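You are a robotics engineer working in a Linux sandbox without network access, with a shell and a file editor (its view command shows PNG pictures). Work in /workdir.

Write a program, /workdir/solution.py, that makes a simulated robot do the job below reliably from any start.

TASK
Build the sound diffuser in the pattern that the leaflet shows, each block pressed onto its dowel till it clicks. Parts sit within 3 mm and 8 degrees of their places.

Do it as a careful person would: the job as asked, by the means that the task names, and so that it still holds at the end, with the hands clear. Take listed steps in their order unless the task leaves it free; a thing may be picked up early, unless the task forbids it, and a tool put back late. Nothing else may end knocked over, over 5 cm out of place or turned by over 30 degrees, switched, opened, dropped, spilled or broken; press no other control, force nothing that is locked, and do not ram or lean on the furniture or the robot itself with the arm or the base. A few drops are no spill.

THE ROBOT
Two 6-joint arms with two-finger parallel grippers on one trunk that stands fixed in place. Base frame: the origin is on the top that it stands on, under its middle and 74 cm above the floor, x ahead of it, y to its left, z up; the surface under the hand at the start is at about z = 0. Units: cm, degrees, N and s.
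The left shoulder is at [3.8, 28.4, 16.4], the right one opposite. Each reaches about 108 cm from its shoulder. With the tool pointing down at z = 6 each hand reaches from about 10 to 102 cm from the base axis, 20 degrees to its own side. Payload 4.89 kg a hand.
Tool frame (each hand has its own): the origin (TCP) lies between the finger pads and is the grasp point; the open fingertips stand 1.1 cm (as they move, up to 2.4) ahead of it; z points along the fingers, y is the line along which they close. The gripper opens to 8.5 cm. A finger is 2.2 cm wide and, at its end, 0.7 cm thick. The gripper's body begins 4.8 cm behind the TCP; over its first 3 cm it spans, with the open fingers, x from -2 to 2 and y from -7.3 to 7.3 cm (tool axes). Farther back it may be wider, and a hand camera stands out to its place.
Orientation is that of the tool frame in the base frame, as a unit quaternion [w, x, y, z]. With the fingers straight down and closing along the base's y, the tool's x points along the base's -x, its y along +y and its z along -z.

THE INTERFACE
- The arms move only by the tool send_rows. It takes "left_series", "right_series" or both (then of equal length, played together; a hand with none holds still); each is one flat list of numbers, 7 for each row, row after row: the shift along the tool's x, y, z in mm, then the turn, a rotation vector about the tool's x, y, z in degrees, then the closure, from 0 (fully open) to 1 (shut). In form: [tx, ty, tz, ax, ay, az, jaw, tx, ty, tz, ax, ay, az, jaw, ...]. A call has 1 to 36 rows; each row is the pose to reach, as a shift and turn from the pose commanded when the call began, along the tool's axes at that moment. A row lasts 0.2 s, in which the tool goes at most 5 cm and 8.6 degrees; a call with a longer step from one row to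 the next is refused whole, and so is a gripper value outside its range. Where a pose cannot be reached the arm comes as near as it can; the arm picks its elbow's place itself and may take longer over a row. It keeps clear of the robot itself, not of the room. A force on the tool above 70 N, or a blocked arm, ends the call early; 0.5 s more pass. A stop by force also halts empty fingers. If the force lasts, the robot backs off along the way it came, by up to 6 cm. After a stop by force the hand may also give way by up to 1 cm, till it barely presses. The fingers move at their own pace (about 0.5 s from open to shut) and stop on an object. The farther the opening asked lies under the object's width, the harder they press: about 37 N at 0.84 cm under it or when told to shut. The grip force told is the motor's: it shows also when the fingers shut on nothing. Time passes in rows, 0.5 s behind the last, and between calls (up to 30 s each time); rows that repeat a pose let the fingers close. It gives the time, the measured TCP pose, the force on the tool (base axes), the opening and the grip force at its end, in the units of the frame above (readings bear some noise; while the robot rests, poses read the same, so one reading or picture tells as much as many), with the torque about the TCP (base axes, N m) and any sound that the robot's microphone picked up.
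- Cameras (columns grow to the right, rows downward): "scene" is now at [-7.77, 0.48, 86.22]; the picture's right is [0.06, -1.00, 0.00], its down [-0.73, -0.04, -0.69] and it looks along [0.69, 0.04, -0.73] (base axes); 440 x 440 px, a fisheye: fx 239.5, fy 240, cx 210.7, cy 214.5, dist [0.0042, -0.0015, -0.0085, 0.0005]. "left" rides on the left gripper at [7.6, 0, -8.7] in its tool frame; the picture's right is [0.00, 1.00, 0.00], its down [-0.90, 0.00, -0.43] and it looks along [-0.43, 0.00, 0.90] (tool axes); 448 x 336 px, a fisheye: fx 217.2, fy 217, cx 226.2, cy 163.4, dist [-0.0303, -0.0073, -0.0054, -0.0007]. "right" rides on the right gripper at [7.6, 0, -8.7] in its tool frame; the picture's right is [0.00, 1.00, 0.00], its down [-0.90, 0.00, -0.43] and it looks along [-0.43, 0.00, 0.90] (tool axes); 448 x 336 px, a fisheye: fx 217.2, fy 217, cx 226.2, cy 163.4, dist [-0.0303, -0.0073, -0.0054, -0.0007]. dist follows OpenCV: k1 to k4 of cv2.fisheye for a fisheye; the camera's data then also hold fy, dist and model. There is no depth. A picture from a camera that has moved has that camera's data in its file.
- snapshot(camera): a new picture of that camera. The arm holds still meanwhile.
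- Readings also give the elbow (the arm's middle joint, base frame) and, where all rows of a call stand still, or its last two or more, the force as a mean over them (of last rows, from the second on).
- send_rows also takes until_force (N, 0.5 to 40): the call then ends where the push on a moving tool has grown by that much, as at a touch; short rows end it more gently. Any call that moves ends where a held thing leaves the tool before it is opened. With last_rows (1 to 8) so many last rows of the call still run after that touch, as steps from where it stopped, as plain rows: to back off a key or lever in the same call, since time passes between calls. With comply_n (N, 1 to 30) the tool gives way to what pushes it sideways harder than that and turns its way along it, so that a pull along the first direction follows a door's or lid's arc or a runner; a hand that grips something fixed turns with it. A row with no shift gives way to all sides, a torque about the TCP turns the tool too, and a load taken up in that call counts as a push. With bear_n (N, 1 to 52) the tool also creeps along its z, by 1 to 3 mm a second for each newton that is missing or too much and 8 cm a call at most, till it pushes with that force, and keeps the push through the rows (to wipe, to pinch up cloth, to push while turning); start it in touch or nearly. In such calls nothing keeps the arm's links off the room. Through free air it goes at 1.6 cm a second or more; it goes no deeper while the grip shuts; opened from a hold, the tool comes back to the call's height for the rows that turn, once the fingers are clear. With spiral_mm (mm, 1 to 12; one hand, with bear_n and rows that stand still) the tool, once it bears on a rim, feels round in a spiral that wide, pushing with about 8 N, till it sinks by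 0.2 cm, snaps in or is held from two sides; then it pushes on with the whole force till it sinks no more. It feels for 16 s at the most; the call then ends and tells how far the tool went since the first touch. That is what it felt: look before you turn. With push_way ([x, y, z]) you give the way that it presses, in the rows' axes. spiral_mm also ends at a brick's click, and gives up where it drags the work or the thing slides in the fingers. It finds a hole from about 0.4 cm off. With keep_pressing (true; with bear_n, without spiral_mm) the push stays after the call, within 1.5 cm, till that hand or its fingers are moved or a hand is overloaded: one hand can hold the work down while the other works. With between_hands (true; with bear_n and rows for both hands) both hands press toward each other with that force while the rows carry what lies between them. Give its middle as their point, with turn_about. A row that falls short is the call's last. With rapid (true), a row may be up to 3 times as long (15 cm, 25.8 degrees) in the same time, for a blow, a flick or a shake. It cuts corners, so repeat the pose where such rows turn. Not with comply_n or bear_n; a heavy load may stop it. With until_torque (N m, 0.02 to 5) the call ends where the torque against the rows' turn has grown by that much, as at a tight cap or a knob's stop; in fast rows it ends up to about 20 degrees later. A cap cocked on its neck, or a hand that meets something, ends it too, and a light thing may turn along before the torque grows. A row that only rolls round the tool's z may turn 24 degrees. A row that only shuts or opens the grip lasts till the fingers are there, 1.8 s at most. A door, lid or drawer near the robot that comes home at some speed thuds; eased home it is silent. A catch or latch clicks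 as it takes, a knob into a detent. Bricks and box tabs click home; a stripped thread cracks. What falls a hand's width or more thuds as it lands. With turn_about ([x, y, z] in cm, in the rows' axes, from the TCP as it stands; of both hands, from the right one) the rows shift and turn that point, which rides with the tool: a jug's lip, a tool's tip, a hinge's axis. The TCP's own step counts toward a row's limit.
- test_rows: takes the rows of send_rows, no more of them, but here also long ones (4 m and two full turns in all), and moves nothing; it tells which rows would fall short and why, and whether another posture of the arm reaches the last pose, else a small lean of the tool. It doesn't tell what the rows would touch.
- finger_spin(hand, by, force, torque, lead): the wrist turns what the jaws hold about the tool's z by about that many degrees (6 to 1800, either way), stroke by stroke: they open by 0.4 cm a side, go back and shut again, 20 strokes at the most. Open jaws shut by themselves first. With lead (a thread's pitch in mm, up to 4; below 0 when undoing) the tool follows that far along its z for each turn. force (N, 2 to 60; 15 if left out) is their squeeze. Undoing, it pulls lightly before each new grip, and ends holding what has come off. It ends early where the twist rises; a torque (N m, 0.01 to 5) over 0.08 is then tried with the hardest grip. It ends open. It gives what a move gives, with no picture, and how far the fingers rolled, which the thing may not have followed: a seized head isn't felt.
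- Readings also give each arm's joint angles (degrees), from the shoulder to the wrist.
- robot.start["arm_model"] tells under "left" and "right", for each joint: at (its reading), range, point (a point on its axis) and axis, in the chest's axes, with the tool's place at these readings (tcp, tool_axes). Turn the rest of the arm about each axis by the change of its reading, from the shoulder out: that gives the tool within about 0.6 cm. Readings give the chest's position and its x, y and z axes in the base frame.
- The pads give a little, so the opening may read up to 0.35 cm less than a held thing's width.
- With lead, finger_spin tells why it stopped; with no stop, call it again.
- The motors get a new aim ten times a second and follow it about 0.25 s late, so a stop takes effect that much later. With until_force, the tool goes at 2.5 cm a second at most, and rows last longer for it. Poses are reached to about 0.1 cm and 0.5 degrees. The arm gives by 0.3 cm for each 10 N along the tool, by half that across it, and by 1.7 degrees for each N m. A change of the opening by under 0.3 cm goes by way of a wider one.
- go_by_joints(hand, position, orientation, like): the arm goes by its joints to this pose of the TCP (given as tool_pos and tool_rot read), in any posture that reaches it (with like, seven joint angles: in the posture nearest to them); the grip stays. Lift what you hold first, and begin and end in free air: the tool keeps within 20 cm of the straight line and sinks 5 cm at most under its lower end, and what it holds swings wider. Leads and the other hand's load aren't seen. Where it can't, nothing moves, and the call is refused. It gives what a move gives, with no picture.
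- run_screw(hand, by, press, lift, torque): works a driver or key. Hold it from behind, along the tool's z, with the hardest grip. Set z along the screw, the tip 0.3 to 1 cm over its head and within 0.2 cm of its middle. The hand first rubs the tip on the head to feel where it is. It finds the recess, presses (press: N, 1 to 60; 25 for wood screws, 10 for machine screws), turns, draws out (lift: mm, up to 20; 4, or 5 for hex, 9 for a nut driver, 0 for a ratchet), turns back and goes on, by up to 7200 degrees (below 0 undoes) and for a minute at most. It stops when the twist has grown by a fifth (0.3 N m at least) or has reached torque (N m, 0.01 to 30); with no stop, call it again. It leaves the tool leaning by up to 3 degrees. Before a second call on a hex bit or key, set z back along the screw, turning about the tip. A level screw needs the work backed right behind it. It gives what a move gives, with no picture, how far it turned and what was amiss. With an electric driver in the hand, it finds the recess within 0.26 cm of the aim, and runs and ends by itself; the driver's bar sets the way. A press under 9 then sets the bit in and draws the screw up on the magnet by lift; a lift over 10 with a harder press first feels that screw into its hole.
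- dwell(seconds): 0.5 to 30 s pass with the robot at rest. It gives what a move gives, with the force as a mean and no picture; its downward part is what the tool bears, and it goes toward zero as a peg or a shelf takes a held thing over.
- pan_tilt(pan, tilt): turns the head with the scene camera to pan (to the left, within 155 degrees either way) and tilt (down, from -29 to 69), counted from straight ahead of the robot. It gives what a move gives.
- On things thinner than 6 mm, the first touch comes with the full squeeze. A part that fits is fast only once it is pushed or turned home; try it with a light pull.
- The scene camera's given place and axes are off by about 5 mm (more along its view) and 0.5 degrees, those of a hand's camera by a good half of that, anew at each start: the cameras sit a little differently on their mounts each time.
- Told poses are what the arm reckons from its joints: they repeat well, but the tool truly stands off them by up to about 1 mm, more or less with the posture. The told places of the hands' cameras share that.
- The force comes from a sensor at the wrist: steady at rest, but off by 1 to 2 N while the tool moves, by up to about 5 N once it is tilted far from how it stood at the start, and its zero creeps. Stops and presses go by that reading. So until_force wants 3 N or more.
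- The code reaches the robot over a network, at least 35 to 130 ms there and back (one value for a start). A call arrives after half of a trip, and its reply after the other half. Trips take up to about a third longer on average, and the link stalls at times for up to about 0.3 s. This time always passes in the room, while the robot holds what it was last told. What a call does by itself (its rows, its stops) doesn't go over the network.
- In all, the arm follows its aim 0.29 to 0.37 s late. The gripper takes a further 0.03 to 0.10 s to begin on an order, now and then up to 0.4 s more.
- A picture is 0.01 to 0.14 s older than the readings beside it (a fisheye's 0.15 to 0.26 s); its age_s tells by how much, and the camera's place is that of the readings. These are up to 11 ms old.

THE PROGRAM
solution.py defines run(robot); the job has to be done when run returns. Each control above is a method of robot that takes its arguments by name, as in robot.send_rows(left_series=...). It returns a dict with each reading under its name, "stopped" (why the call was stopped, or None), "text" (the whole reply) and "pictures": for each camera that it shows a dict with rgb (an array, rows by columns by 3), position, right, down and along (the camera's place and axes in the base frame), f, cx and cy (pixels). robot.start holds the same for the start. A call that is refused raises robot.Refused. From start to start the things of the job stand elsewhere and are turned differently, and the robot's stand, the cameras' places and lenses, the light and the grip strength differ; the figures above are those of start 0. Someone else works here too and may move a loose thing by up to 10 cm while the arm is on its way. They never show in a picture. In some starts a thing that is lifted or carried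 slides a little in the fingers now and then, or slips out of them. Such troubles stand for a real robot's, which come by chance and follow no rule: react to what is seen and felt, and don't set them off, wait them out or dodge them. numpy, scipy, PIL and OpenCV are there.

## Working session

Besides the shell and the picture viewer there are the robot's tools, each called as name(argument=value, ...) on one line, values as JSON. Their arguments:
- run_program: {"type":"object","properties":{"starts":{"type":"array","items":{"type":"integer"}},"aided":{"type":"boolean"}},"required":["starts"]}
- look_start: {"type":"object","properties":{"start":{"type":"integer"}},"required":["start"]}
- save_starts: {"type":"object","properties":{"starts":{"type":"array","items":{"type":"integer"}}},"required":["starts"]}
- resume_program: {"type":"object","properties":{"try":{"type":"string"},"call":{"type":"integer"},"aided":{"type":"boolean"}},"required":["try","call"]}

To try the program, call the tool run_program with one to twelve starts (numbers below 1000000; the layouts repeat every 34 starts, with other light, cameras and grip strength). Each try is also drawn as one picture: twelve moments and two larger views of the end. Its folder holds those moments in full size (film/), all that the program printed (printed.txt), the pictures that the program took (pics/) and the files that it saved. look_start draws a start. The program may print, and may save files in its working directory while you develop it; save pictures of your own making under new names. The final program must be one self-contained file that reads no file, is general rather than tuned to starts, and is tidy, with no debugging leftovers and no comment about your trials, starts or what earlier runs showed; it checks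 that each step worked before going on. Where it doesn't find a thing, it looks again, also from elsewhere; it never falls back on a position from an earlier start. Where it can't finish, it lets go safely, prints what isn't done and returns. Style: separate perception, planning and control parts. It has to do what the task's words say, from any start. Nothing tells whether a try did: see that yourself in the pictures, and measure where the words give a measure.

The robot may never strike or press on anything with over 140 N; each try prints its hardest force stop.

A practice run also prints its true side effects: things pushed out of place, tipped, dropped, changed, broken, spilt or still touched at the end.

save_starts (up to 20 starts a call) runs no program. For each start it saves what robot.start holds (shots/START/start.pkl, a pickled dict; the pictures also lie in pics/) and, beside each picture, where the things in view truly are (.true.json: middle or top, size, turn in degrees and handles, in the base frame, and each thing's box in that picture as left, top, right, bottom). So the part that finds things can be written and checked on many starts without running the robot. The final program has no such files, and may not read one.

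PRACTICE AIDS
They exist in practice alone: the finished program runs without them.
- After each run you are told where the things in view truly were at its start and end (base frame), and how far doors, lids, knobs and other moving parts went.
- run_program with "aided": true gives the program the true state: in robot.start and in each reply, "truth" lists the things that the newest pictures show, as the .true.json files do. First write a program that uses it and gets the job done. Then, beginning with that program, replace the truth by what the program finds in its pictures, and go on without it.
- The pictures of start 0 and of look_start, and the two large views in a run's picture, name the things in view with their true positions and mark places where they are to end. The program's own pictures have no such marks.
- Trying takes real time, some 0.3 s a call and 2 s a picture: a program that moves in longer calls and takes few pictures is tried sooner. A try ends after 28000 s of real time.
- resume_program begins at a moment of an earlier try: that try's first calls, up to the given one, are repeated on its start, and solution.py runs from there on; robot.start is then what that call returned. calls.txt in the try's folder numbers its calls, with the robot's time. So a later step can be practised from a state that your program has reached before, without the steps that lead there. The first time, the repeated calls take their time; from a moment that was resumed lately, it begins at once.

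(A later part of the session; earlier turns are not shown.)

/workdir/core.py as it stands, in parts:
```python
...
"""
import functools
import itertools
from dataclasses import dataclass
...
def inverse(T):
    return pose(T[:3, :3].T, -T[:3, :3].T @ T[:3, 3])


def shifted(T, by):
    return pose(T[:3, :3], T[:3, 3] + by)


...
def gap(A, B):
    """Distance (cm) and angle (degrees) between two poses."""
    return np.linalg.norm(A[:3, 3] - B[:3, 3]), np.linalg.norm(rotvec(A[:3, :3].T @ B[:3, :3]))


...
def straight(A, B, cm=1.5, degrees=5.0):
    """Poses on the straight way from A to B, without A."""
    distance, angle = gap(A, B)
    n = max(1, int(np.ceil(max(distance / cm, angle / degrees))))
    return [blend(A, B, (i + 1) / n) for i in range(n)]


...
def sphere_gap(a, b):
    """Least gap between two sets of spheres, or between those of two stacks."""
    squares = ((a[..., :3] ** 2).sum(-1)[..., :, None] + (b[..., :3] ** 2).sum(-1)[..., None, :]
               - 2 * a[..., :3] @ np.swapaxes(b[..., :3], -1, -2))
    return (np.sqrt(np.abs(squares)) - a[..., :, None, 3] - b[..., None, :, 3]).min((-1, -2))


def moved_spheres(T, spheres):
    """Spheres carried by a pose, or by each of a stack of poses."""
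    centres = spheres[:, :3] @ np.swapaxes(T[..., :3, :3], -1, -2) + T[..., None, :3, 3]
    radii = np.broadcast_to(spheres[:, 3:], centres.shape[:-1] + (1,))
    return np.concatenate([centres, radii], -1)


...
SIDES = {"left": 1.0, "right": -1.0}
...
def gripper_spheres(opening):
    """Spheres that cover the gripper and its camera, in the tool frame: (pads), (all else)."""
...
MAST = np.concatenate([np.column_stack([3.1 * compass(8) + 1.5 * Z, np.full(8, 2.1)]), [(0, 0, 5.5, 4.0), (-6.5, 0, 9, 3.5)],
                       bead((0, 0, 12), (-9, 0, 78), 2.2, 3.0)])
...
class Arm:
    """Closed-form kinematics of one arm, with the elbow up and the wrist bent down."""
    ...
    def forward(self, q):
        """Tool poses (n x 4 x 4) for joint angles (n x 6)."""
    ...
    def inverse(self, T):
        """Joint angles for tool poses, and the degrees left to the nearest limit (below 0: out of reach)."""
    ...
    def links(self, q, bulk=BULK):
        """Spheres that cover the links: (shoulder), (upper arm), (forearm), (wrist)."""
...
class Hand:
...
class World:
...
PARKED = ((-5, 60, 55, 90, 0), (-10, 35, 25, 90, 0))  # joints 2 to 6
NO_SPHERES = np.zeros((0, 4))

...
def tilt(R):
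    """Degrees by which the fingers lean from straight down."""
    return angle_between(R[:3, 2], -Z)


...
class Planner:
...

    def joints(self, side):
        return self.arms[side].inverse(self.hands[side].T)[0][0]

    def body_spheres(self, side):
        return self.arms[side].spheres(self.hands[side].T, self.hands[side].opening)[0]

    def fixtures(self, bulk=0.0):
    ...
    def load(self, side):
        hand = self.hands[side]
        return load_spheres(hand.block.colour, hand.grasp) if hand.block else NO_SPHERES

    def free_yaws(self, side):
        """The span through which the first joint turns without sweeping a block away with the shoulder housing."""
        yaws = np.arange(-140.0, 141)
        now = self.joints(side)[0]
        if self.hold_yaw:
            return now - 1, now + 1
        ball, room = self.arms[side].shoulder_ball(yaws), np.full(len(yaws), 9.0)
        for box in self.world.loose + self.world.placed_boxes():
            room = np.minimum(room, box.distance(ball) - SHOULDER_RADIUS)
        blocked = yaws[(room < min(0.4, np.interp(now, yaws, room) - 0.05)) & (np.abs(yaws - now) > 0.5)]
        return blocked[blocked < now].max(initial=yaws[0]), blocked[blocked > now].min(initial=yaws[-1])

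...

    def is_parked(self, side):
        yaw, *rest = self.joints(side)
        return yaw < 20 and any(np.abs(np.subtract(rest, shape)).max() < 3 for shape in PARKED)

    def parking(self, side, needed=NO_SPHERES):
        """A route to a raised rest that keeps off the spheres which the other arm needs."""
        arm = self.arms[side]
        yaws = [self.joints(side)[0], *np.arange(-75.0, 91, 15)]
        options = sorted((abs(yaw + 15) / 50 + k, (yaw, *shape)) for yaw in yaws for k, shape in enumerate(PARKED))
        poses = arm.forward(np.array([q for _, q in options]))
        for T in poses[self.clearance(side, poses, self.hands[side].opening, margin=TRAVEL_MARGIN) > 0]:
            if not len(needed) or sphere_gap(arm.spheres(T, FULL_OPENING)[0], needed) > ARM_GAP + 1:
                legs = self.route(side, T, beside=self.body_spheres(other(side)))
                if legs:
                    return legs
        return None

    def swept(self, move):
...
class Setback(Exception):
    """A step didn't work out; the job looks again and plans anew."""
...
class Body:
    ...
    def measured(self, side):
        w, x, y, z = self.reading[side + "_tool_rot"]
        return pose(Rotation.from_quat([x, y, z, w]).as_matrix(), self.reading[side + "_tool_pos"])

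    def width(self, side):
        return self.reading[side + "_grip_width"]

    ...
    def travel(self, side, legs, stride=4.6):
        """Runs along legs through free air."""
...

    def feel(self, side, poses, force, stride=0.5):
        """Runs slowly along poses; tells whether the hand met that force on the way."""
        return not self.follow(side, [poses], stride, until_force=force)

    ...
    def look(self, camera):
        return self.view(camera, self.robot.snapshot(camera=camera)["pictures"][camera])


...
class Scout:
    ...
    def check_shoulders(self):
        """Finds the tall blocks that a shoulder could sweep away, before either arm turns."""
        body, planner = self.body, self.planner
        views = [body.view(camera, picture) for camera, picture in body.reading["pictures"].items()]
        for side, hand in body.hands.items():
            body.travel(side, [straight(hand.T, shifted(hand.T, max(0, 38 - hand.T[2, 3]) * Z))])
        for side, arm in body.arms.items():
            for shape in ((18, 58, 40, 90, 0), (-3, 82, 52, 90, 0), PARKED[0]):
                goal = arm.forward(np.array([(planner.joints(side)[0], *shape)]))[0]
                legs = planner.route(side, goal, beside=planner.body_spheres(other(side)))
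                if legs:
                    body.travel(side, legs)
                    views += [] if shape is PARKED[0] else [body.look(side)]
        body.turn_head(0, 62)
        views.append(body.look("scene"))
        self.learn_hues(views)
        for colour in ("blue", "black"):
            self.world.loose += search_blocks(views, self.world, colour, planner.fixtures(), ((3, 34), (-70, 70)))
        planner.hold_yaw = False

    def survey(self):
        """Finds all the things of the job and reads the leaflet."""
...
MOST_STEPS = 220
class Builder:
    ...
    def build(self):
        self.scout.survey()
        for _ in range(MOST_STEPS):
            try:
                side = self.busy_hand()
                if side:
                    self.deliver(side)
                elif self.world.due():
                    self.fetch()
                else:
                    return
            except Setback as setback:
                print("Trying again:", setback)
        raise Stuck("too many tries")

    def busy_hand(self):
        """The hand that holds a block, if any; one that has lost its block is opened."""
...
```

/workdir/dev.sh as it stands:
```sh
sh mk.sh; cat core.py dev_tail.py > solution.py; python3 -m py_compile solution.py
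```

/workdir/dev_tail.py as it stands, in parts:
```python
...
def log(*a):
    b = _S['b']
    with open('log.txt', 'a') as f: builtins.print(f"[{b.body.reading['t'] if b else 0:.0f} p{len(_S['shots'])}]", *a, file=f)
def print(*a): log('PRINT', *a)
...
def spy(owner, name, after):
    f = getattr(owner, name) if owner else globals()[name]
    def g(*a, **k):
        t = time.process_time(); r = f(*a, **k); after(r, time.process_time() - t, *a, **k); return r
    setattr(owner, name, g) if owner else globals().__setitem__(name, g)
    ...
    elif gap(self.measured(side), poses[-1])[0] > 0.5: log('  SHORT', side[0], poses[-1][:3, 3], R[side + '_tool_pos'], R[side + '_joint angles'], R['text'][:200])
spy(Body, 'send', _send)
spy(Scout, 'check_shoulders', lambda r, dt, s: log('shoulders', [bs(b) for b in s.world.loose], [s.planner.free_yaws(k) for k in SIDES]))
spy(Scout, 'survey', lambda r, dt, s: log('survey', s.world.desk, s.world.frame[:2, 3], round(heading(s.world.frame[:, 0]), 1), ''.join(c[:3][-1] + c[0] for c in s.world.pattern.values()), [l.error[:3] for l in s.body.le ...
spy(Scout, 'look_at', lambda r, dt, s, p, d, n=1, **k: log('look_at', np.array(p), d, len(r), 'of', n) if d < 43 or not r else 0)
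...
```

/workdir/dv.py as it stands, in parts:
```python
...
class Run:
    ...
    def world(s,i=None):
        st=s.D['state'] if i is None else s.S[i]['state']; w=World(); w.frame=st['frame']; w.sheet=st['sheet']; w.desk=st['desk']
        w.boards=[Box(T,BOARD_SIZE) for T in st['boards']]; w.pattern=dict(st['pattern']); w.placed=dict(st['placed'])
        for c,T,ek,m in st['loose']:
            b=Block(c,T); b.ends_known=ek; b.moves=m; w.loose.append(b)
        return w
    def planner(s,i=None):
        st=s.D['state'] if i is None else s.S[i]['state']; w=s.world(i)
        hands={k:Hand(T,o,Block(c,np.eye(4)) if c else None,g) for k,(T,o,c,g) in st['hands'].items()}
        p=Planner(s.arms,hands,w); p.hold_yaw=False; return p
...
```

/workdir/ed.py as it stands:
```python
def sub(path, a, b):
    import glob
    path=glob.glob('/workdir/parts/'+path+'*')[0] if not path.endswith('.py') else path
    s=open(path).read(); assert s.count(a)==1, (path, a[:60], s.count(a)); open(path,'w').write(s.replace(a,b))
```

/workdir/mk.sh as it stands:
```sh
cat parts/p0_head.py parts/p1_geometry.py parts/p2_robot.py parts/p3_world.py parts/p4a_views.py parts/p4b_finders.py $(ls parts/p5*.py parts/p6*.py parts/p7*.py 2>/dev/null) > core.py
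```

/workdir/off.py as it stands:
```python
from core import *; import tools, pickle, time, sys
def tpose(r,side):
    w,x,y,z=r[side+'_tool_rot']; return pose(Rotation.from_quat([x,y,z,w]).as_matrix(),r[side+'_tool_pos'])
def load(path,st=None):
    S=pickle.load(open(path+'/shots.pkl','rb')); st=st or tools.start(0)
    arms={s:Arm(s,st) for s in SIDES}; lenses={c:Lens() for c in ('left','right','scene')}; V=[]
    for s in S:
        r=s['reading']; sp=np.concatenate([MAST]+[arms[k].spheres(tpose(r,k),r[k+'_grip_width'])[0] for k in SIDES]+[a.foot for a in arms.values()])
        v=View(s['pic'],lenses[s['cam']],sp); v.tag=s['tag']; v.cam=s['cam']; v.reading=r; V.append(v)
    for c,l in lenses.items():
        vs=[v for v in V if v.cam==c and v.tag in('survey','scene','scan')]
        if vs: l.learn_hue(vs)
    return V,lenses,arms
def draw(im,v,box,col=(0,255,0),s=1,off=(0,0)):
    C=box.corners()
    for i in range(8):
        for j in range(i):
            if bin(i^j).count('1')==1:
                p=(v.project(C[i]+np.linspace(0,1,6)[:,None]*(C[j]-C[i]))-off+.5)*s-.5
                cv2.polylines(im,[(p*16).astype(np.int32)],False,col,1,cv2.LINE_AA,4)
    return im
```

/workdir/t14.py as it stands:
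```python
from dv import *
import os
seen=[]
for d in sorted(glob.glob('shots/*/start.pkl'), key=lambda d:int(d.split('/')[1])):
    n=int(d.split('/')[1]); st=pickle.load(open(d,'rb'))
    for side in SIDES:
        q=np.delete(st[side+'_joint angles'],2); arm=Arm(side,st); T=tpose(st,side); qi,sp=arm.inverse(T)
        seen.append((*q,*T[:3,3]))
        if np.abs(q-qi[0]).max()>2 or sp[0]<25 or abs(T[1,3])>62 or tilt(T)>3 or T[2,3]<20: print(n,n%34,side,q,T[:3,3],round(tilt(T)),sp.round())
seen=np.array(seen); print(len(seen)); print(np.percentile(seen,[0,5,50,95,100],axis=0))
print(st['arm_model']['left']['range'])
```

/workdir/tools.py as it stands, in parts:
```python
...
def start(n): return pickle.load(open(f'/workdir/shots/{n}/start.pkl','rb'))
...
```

save_starts(starts=[228,262,296,330,364,398,432,466,500,534,106,140,174,208,242,276,310,344,378,412])

```text
shots/228: start.pkl, pics/000_scene.true.json, pics/000_right.true.json, pics/000_left.true.json
shots/262: start.pkl, pics/000_scene.true.json, pics/000_right.true.json, pics/000_left.true.json
shots/296: start.pkl, pics/000_scene.true.json, pics/000_right.true.json, pics/000_left.true.json
shots/330: start.pkl, pics/000_scene.true.json, pics/000_right.true.json, pics/000_left.true.json
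shots/364: start.pkl, pics/000_scene.true.json, pics/000_right.true.json, pics/000_left.true.json
shots/398: start.pkl, pics/000_scene.true.json, pics/000_right.true.json, pics/000_left.true.json
shots/432: start.pkl, pics/000_scene.true.json, pics/000_right.true.json, pics/000_left.true.json
shots/466: start.pkl, pics/000_scene.true.json, pics/000_right.true.json, pics/000_left.true.json
shots/500: start.pkl, pics/000_scene.true.json, pics/000_right.true.json, pics/000_left.true.json
shots/534: start.pkl, pics/000_scene.true.json, pics/000_right.true.json, pics/000_left.true.json
shots/106: start.pkl, pics/000_scene.true.json, pics/000_right.true.json, pics/000_left.true.json
shots/140: start.pkl, pics/000_scene.true.json, pics/000_right.true.json, pics/000_left.true.json
shots/174: start.pkl, pics/000_scene.true.json, pics/000_right.true.json, pics/000_left.true.json
shots/208: start.pkl, pics/000_scene.true.json, pics/000_right.true.json, pics/000_left.true.json
shots/242: start.pkl, pics/000_scene.true.json, pics/000_right.true.json, pics/000_left.true.json
shots/276: start.pkl, pics/000_scene.true.json, pics/000_right.true.json, pics/000_left.true.json
shots/310: start.pkl, pics/000_scene.true.json, pics/000_right.true.json, pics/000_left.true.json
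shots/344: start.pkl, pics/000_scene.true.json, pics/000_right.true.json, pics/000_left.true.json
shots/378: start.pkl, pics/000_scene.true.json, pics/000_right.true.json, pics/000_left.true.json
shots/412: start.pkl, pics/000_scene.true.json, pics/000_right.true.json, pics/000_left.true.json
```

```bash
cd /workdir && python3 t14.py | head -24; python3 - <<'EOF'
import cv2,numpy as np
ims=[cv2.imread(f'/workdir/shots/58/pics/000_{c}.png') for c in ('scene','left')]
M=np.zeros((440,888,3),np.uint8); M[:,:440]=ims[0]; M[:336,440:]=ims[1]; cv2.imwrite('/workdir/v/a.png',M)
EOF
```

```text
4 4 right [-85.5 -16.  103.2  87.2  90.  -85.5] [ 22.28 -78.26  34.96] 0 [60.]
58 24 left [-67.7  57.2   2.3 239.5 -90.  112.3] [40.96 91.96 35.18] 0 [61.]
72 4 right [-90.9 -20.3 110.8  90.4  90.  -90.9] [ 18.82 -76.62  31.72] 0 [53.]
92 24 left [-50.1   0.9  81.2  82.1  90.  -50.2] [48.01 71.4  40.13] 0 [65.]
106 4 right [-85.8 -16.6 104.4  87.9  90.1 -85.9] [ 22.02 -78.    34.47] 0 [60.]
140 4 right [-89.1 -19.1 113.   93.8  89.9 -89.2] [ 19.99 -76.94  29.74] 0 [51.]
174 4 right [-90.1 -19.9 108.5  88.5  90.  -90. ] [ 19.35 -76.71  33.09] 0 [55.]
194 24 left [-50.2   1.2  83.9  85.2  90.  -50.2] [48.33 71.82 37.98] 0 [65.]
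228 24 left [-50.2   1.2  81.4  82.6  90.  -50.1] [48.16 71.65 39.74] 0 [65.]
296 24 left [-50.1   0.5  85.1  85.6  90.  -50.1] [48.   71.38 37.73] 0 [65.]
330 24 left [161.7 -82.7  98.6  15.9  90.  161.7] [22.16 61.43 35.29] 0 [48.]
344 4 right [-89.5 -19.5 111.7  92.2  90.1 -89.5] [ 19.69 -76.87  30.71] 0 [52.]
412 4 right [-89.3 -19.2 113.6  94.4  90.  -89.3] [ 19.81 -76.95  29.35] 0 [50.]
466 24 left [-67.7  56.9   2.2 239.1 -90.  112.3] [40.88 91.74 35.56] 0 [61.]
500 24 left [-50.2   1.6  81.7  83.4  89.9 -50.4] [48.44 71.97 39.26] 0 [65.]
534 24 left [-50.2   0.9  84.7  85.6  90.  -50.1] [48.19 71.66 37.68] 0 [65.]
160
[[-90.9  -82.7    2.2   15.9  -90.   -90.9   18.82 -78.26  24.18]
 [-67.7  -19.21  72.78  85.58  89.9  -50.21  22.65 -48.97  25.61]
 [  0.55   5.65  87.4   95.4   90.     1.3   54.99  -6.04  29.75]
 [ 33.11  20.75 111.51 102.02  90.1   33.8   65.37  62.46  35.76]
 [161.7   57.2  119.4  239.5   90.3  161.7   67.85  91.96  40.13]]
[[-170.0, 170.0], [-95.0, 112.0], [0.0, 0.0], [2.0, 164.0], [-66.0, 273.0], [-170.0, 170.0], [-175.0, 175.0]]
```

View /workdir/v/a.png

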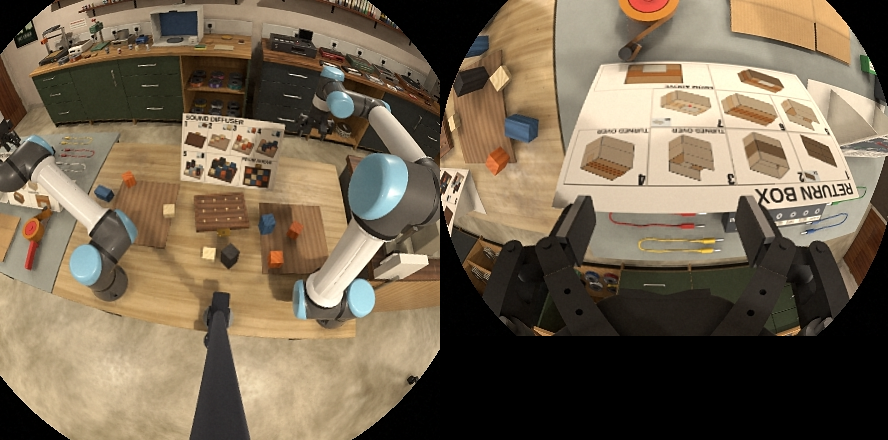

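```bash
cd /workdir && cat > e6.py <<'EOF'
from ed import sub
sub('p0', 'import functools\n', 'import contextlib\nimport functools\n')
sub('p5', '''NO_SPHERES =''', '''UPRIGHT = (-10, 25, 15, 90, 0)
NO_SPHERES =''')
sub('p5', '''        yaws = np.arange(-140.0, 141)
''', '''        yaws = np.arange(-170.0, 171)
''')
sub('p5', '''    def is_parked(self, side):
''', '''    def unfolding(self, side, q):
        """Joint angles that take an arm which is stretched out or bent another way up, round and to its rest."""
        planned, spare = self.arms[side].inverse(self.hands[side].T)
        if np.abs(planned[0] - q).max() < 10 and spare[0] > 15 and q[0] < 60:
            return []
        yaw = q[0] if q[0] < 60 else 25  # the shoulder housing passes behind the foot on the way there
        raised = (q[0], *UPRIGHT[:2], UPRIGHT[2] + q[3] - q[1] - q[2], *q[4:])
        stops = np.array([q, raised, (q[0], *UPRIGHT), (yaw, *UPRIGHT), (yaw, *PARKED[0])])
        return [step for a, b in zip(stops, stops[1:]) for step in np.linspace(a, b, 1 + int(np.ceil(np.abs(b - a).max() / 40)))[1:]]

    def is_parked(self, side):
''')
sub('p6', '''    def width(self, side):
''', '''    def joints(self, side):
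        """The angles of the six joints that move."""
        return np.delete(self.reading[side + "_joint angles"], 2)

    def width(self, side):
''')
sub('p6', '''    def feel(self, side''', '''    def set_joints(self, side, q):
        """Goes by the joints to these angles."""
        T = self.arms[side].forward(np.array([q]))[0]
        try:
            self.reading = self.robot.go_by_joints(hand=side, position=T[:3, 3].tolist(), like=np.insert(q, 2, 0).tolist(),
                                                   orientation=np.roll(Rotation.from_matrix(T[:3, :3]).as_quat(), 1).tolist())
        except self.robot.Refused as refusal:
            raise Setback(f"a move was refused: {refusal}")
        self.hands[side].T = self.measured(side)
        if np.abs(self.joints(side) - q).max() > 20:
            raise Setback(f"the {side} arm didn't take its posture")

    def feel(self, side''')
sub('p7', '''        for side, hand in body.hands.items():
            body.travel(side, [straight(hand.T, shifted(hand.T, max(0, 38 - hand.T[2, 3]) * Z))])
''', '''        for side, hand in body.hands.items():
            for q in planner.unfolding(side, body.joints(side)):
                body.set_joints(side, q)
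            with contextlib.suppress(Setback):
                body.travel(side, [straight(hand.T, shifted(hand.T, max(0, 38 - hand.T[2, 3]) * Z))])
''')
sub('p7', '''                if legs:
                    body.travel(side, legs)
                    views += [] if shape is PARKED[0] else [body.look(side)]
''', '''                with contextlib.suppress(Setback):
                    body.travel(side, legs or [])
                if legs and shape is not PARKED[0]:
                    views.append(body.look(side))
''')
sub('p7', '''        self.scout.survey()
        for _ in range(MOST_STEPS):
            try:
                side = self.busy_hand()
                if side:
''', '''        for _ in range(MOST_STEPS):
            try:
                side = self.busy_hand()
                if not self.world.pattern:
                    self.scout.survey()
                elif side:
''')
sub('dev_tail.py', "spy(Body, 'send', _send)\n", "spy(Body, 'send', _send)\nspy(Body, 'set_joints', lambda r, dt, s, side, q: log('  JOINTS', side[0], q, s.joints(side), s.reading[side + '_tool_pos'], s.reading['stopped']))\n")
EOF
python3 e6.py && ./dev.sh && cat > t15.py <<'EOF'
from dv import *
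for n in (58,330):
    st=pickle.load(open(f'shots/{n}/start.pkl','rb')); arms={k:Arm(k,st) for k in SIDES}; hands={k:Hand(tpose(st,k)) for k in SIDES}
    p=Planner(arms,hands,World()); q0=np.delete(st['left_joint angles'],2); a=arms['left']
    print(n, gap(a.forward(q0[None])[0],hands['left'].T))
    for q in [q0]+p.unfolding('left',q0):
        T=a.forward(q[None]); h,u,f,w=a.links(q[None],(0,0,0,0)); g=moved_spheres(T,np.concatenate(gripper_spheres(8.5))); al=np.concatenate([u,f,w,g],1)
        low=lambda s:(s[0,:,2]-s[0,:,3]).min().round()
        print(q.round(),T[0,:3,3].round(),round(tilt(T[0])),'low',low(u),low(f),low(g),'mast',sphere_gap(al,np.concatenate([MAST,[(-8,0,86,7)]])).round(),'other',sphere_gap(al,p.body_spheres('right')).round(),'self',sphere_gap(g,np.concatenate([u,f],1)).round())
EOF
python3 t15.py
```

```text
58 (np.float64(0.07940437572997597), np.float64(0.16205682887044992))
[-68.  57.   2. 240. -90. 112.] [41. 92. 35.] 0 low 13.0 33.0 34.0 mast [37.] other [55.] self [2.]
[-68.  24.  14. 217. -90. 112.] [30. 65. 62.] 0 low 15.0 49.0 61.0 mast [36.] other [54.] self [-0.]
[-68. -10.  25. 195. -90. 112.] [16. 30. 72.] 0 low 15.0 52.0 71.0 mast [25.] other [42.] self [5.]
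[-68. -10.  25. 159. -54.  90.] [25. 16. 86.] 49 low 15.0 52.0 82.0 mast [23.] other [42.] self [13.]
[-68. -10.  25. 123. -18.  67.] [ 37.  21. 103.] 85 low 15.0 52.0 97.0 mast [28.] other [42.] self [15.]
[-68. -10.  25.  87.  18.  45.] [ 45.  40. 103.] 85 low 15.0 52.0 97.0 mast [28.] other [42.] self [15.]
[-68. -10.  25.  51.  54.  22.] [40. 52. 86.] 49 low 15.0 52.0 82.0 mast [28.] other [42.] self [13.]
[-68. -10.  25.  15.  90.   0.] [23. 49. 72.] 0 low 15.0 52.0 71.0 mast [28.] other [42.] self [8.]
[-68.  -5.  60.  55.  90.   0.] [33. 72. 57.] 0 low 15.0 53.0 56.0 mast [31.] other [46.] self [10.]
330 (np.float64(0.038719998268190864), np.float64(0.11459152082901332))
[162. -83.  99.  16.  90. 162.] [22. 61. 35.] 0 low 12.0 16.0 34.0 mast [48.] other [68.] self [10.]
[162. -46.  62.  15.  90. 162.] [12. 58. 59.] 0 low 14.0 40.0 58.0 mast [47.] other [67.] self [10.]
[162. -10.  25.  15.  90. 162.] [-10.  51.  72.] 0 low 15.0 52.0 71.0 mast [32.] other [59.] self [9.]
[162. -10.  25.  15.  90. 129.] [-10.  51.  72.] 0 low 15.0 52.0 71.0 mast [32.] other [59.] self [9.]
[162. -10.  25.  15.  90.  97.] [-10.  51.  72.] 0 low 15.0 52.0 71.0 mast [32.] other [59.] self [9.]
[162. -10.  25.  15.  90.  65.] [-10.  51.  72.] 0 low 15.0 52.0 71.0 mast [32.] other [59.] self [8.]
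[162. -10.  25.  15.  90.  32.] [-10.  51.  72.] 0 low 15.0 52.0 71.0 mast [32.] other [59.] self [8.]
[162. -10.  25.  15.  90.   0.] [-10.  51.  72.] 0 low 15.0 52.0 71.0 mast [32.] other [59.] self [8.]
[128. -10.  25.  15.  90.   0.] [-12.  40.  72.] 0 low 15.0 52.0 71.0 mast [28.] other [61.] self [8.]
[ 93. -10.  25.  15.  90.   0.] [-8. 30. 72.] 0 low 15.0 52.0 71.0 mast [19.] other [53.] self [8.]
[ 59. -10.  25.  15.  90.   0.] [ 1. 24. 72.] 0 low 15.0 52.0 71.0 mast [14.] other [45.] self [8.]
[ 25. -10.  25.  15.  90.   0.] [12. 24. 72.] 0 low 15.0 52.0 71.0 mast [18.] other [41.] self [8.]
[25. -5. 60. 55. 90.  0.] [35. 14. 57.] 0 low 15.0 53.0 56.0 mast [21.] other [30.] self [10.]
```

```bash
cd /workdir && cat > e7.py <<'EOF'
from ed import sub
sub('p5', '''        raised = (q[0], *UPRIGHT[:2], UPRIGHT[2] + q[3] - q[1] - q[2], *q[4:])
        stops = np.array([q, raised, (q[0], *UPRIGHT), (yaw, *UPRIGHT), (yaw, *PARKED[0])])
''', '''        stops = np.array([q, (q[0], *UPRIGHT[:2], *q[3:]), (q[0], *UPRIGHT), (yaw, *UPRIGHT), (yaw, *PARKED[0])])
''')
sub('p7', '''body.reading["pictures"].items()''', '''body.reading.get("pictures", {}).items()''')
EOF
python3 e7.py && ./dev.sh && python3 t15.py | head -10; ./tl 023_start57 185 235 XXX; ./tl 023_start56 150 172 XXX
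```

```text
58 (np.float64(0.07940437572997597), np.float64(0.16205682887044992))
[-68.  57.   2. 240. -90. 112.] [41. 92. 35.] 0 low 13.0 33.0 34.0 mast [37.] other [55.] self [2.]
[-68.  24.  14. 240. -90. 112.] [34. 75. 60.] 22 low 15.0 49.0 58.0 mast [36.] other [54.] self [2.]
[-68. -10.  25. 240. -90. 112.] [23. 49. 72.] 45 low 15.0 52.0 68.0 mast [28.] other [42.] self [2.]
[-68. -10.  25. 202. -60.  94.] [28. 28. 74.] 31 low 15.0 52.0 72.0 mast [28.] other [42.] self [7.]
[-68. -10.  25. 165. -30.  75.] [33. 18. 91.] 64 low 15.0 52.0 86.0 mast [28.] other [42.] self [15.]
[-68. -10.  25. 127.   0.  56.] [ 40.  27. 105.] 90 low 15.0 52.0 97.0 mast [28.] other [42.] self [15.]
[-68. -10.  25.  90.  30.  37.] [ 44.  45. 103.] 82 low 15.0 52.0 97.0 mast [28.] other [42.] self [15.]
[-68. -10.  25.  52.  60.  19.] [38. 54. 86.] 47 low 15.0 52.0 82.0 mast [28.] other [42.] self [13.]
[-68. -10.  25.  15.  90.   0.] [23. 49. 72.] 0 low 15.0 52.0 71.0 mast [28.] other [42.] self [8.]
[187 p37] hole cream 1 -0.001 t 0
[187 p37] tracked cream[50.75 -12.91 1.5] t0 s0.81 True 8
[187 p37] pick (right, cream[50.75 -12.91 1.5] t0 s0.81, 7.4, tilt, 0, pitch, 0) 0.4s
[199 p38] held cream 0.97 68 [-0.02 0. -0.02] [-0.02 0.03 0.01]
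[201 p39] held cream 0.58 63 [-0.63 -0.01 1.76] [0.11 0.05 -0.07]
[201 p39] frame (([-0.02, -0.04]), 0.23) 0.98
[201 p39] NO SEATING [0.64 0.01 0.05] [-0.09 -0.08 0.05]
[201 p39] NO SEATING [0.64 0.01 0.05] [-0.09 -0.08 0.05]
[201 p39] set_down (([44.14, -35.49, 3.69]), 0) 0.2s
[203 p39] send r p [40.24, -15.33, 10.8] F [0.0, -0.2, -0.1] w 0.0 1 (right hand): the held thing left the tool; the commanded pose is now the measure
[203 p39] PRINT Trying again: the right hand didnt arrive: stopped in row 1 (right hand): the held thing left the tool; the commanded pose is now the 
[203 p39] PRINT The cream block has slipped out of the right hand.
[222 p42] look_at [39.6 -15.34 3.] 36 3 of 3
[222 p42] frame (([-0.07, -0.02]), -0.24) 0.89
[222 p42] add [39.6 -15.34 3.] {}
[222 p42] pick (right, cream[41.46 -15.24 4.41] t12 s0.96, 7.4, tilt, 12, pitch, 0) 0.4s
[227 p43] hole cream 1 -0.008 t 12
[227 p43] tracked cream[41.43 -15.22 4.45] t12 s0.96 True 4
[227 p43] pick (right, cream[41.43 -15.22 4.45] t12 s0.96, 7.4, tilt, 12, pitch, 0) 0.4s
[150 p33] PLACED (0, 2) cream 1
[150 p33] pick (left, cream[23.89 -32.27 2.6] t0 s0.92, 7.4, tilt, 0, pitch, 0) 0.4s
[160 p33] SHORT l [23.89 -32.27 11.39] [23.38, -32.17, 11.44] [66.6, 41.2, 0.0, 67.8, 108.8, 89.8, 8.2] t: 159.6
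[160 p34] hole cream 1 0.025 t 0
[160 p34] tracked cream[23.9 -32.34 2.6] t0 s0.92 True 8
[160 p34] pick (left, cream[23.9 -32.34 2.6] t0 s0.92, 7.4, tilt, 0, pitch, 0) 0.4s
[166 p34] send l 6 p [23.87, -32.37, 5.59] F [-0.1, -0.6, 1.5] w 7.44 15 (left hand): F by as None
[171 p34] LOSE cream[23.9 -32.34 2.6] t0 s0.92
[171 p34] PRINT Trying again: the cream block wasnt grasped
```

run_program(starts=[58,330])

```text
start 58: the program ran to its end; ended at 727 s after 370 calls; force stops 0; side effects: none; picture: runs/026_start58/film.png
truly, at the start (base frame, cm): diffuser frame middle [40.5, 3.7, 1.6], turned 103.0 degrees; diffuser block middle [30.8, 52.7, 2.3], turned 29.0 degrees; diffuser block middle [22.8, 6.3, 1.5], turned -180.0 degrees; diffuser block middle [38.7, 24.7, 2.6], turned -168.0 degrees; diffuser block middle [22.8, -18.0, 3.9], turned 96.0 degrees; diffuser block middle [19.0, 42.7, 4.0], turned 7.0 degrees; diffuser block middle [36.3, -14.2, 5.1], turned 18.0 degrees; diffuser block middle [44.0, 57.5, 2.3], turned -107.0 degrees; diffuser block middle [35.8, -25.9, 3.9], turned -118.0 degrees; diffuser block middle [51.9, 46.9, 3.9], turned 133.0 degrees; diffuser block middle [21.5, -1.3, 5.3], turned 139.0 degrees; diffuser block middle [28.6, 43.6, 6.4], turned 126.0 degrees; return box leaflet middle [41.9, 100.0, 13.3], turned -90.0 degrees; diffuser leaflet middle [66.0, 2.9, 13.3], turned -91.0 degrees; red tape gun middle [15.9, 87.4, 2.9], turned 10.0 degrees; patch lead middle [60.0, 85.8, 0.3]
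truly, at the end (base frame, cm): diffuser frame middle [40.5, 3.6, 1.6], turned 103.0 degrees; diffuser block middle [36.9, 5.2, 3.5], turned 103.0 degrees; diffuser block middle [42.5, 1.7, 3.5], turned -167.0 degrees; diffuser block middle [48.2, -1.9, 3.5], turned 103.0 degrees; diffuser block middle [39.0, -3.9, 4.8], turned 13.0 degrees; diffuser block middle [17.3, 52.1, 4.0], turned 37.0 degrees; diffuser block middle [47.1, 2.7, 6.0], turned 13.0 degrees; diffuser block middle [44.0, 57.5, 2.3], turned -107.0 degrees; diffuser block middle [46.1, 7.3, 4.8], turned 13.0 degrees; diffuser block middle [40.5, 10.9, 4.8], turned -167.0 degrees; diffuser block middle [21.0, -1.1, 5.3], turned 150.0 degrees; diffuser block middle [36.1, 28.8, 6.4], turned 90.0 degrees; diffuser block middle [36.1, -31.0, 6.4], turned 150.0 degrees
truly, parts that move: film viewer take-up reel turns from 0 (shut) to 360 (open) degrees: 0 at the start, 0 to 0 on the way, 0 at the end

start 330: the program ran to its end; ended at 773 s after 385 calls; force stops 0; side effects: none; picture: runs/026_start330/film.png
truly, at the start (base frame, cm): diffuser frame middle [40.5, 3.7, 1.6], turned 103.0 degrees; diffuser block middle [30.8, 52.7, 2.3], turned 29.0 degrees; diffuser block middle [22.8, 6.3, 1.5], turned -180.0 degrees; diffuser block middle [38.7, 24.7, 2.6], turned -168.0 degrees; diffuser block middle [22.8, -18.0, 3.9], turned 96.0 degrees; diffuser block middle [19.0, 42.7, 4.0], turned 7.0 degrees; diffuser block middle [36.3, -14.2, 5.1], turned 18.0 degrees; diffuser block middle [44.0, 57.5, 2.3], turned -107.0 degrees; diffuser block middle [35.8, -25.9, 3.9], turned -118.0 degrees; diffuser block middle [51.9, 46.9, 3.9], turned 133.0 degrees; diffuser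 block middle [21.5, -1.3, 5.3], turned 139.0 degrees; diffuser block middle [28.6, 43.6, 6.4], turned 126.0 degrees; diffuser block middle [17.0, -35.0, 5.3], turned 99.0 degrees; diffuser leaflet middle [66.0, 2.9, 13.3], turned -91.0 degrees; block board middle [34.6, -26.8, 0.6], turned -85.0 degrees; red tape gun middle [15.9, 87.4, 2.9], turned 10.0 degrees
truly, at the end (base frame, cm): diffuser frame middle [40.6, 3.8, 1.6], turned 102.0 degrees; diffuser block middle [37.0, 5.4, 3.5], turned -78.0 degrees; diffuser block middle [48.2, -1.8, 3.5], turned -168.0 degrees; diffuser block middle [42.6, 1.8, 3.5], turned -168.0 degrees; diffuser block middle [39.0, -3.8, 4.8], turned 12.0 degrees; diffuser block middle [41.6, 6.4, 6.0], turned 12.0 degrees; diffuser block middle [47.2, 2.8, 6.0], turned 13.0 degrees; diffuser block middle [36.0, 10.0, 6.0], turned 12.0 degrees; diffuser block middle [40.6, 11.0, 4.8], turned -78.0 degrees; diffuser block middle [46.2, 7.4, 4.8], turned 102.0 degrees; diffuser block middle [38.0, 0.8, 7.3], turned 103.0 degrees; diffuser block middle [45.2, 12.0, 7.3], turned 103.0 degrees; diffuser block middle [43.6, -2.8, 7.3], turned -167.0 degrees
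truly, parts that move: film viewer take-up reel turns from 0 (shut) to 360 (open) degrees: 0 at the start, 0 to 0 on the way, 0 at the end
```

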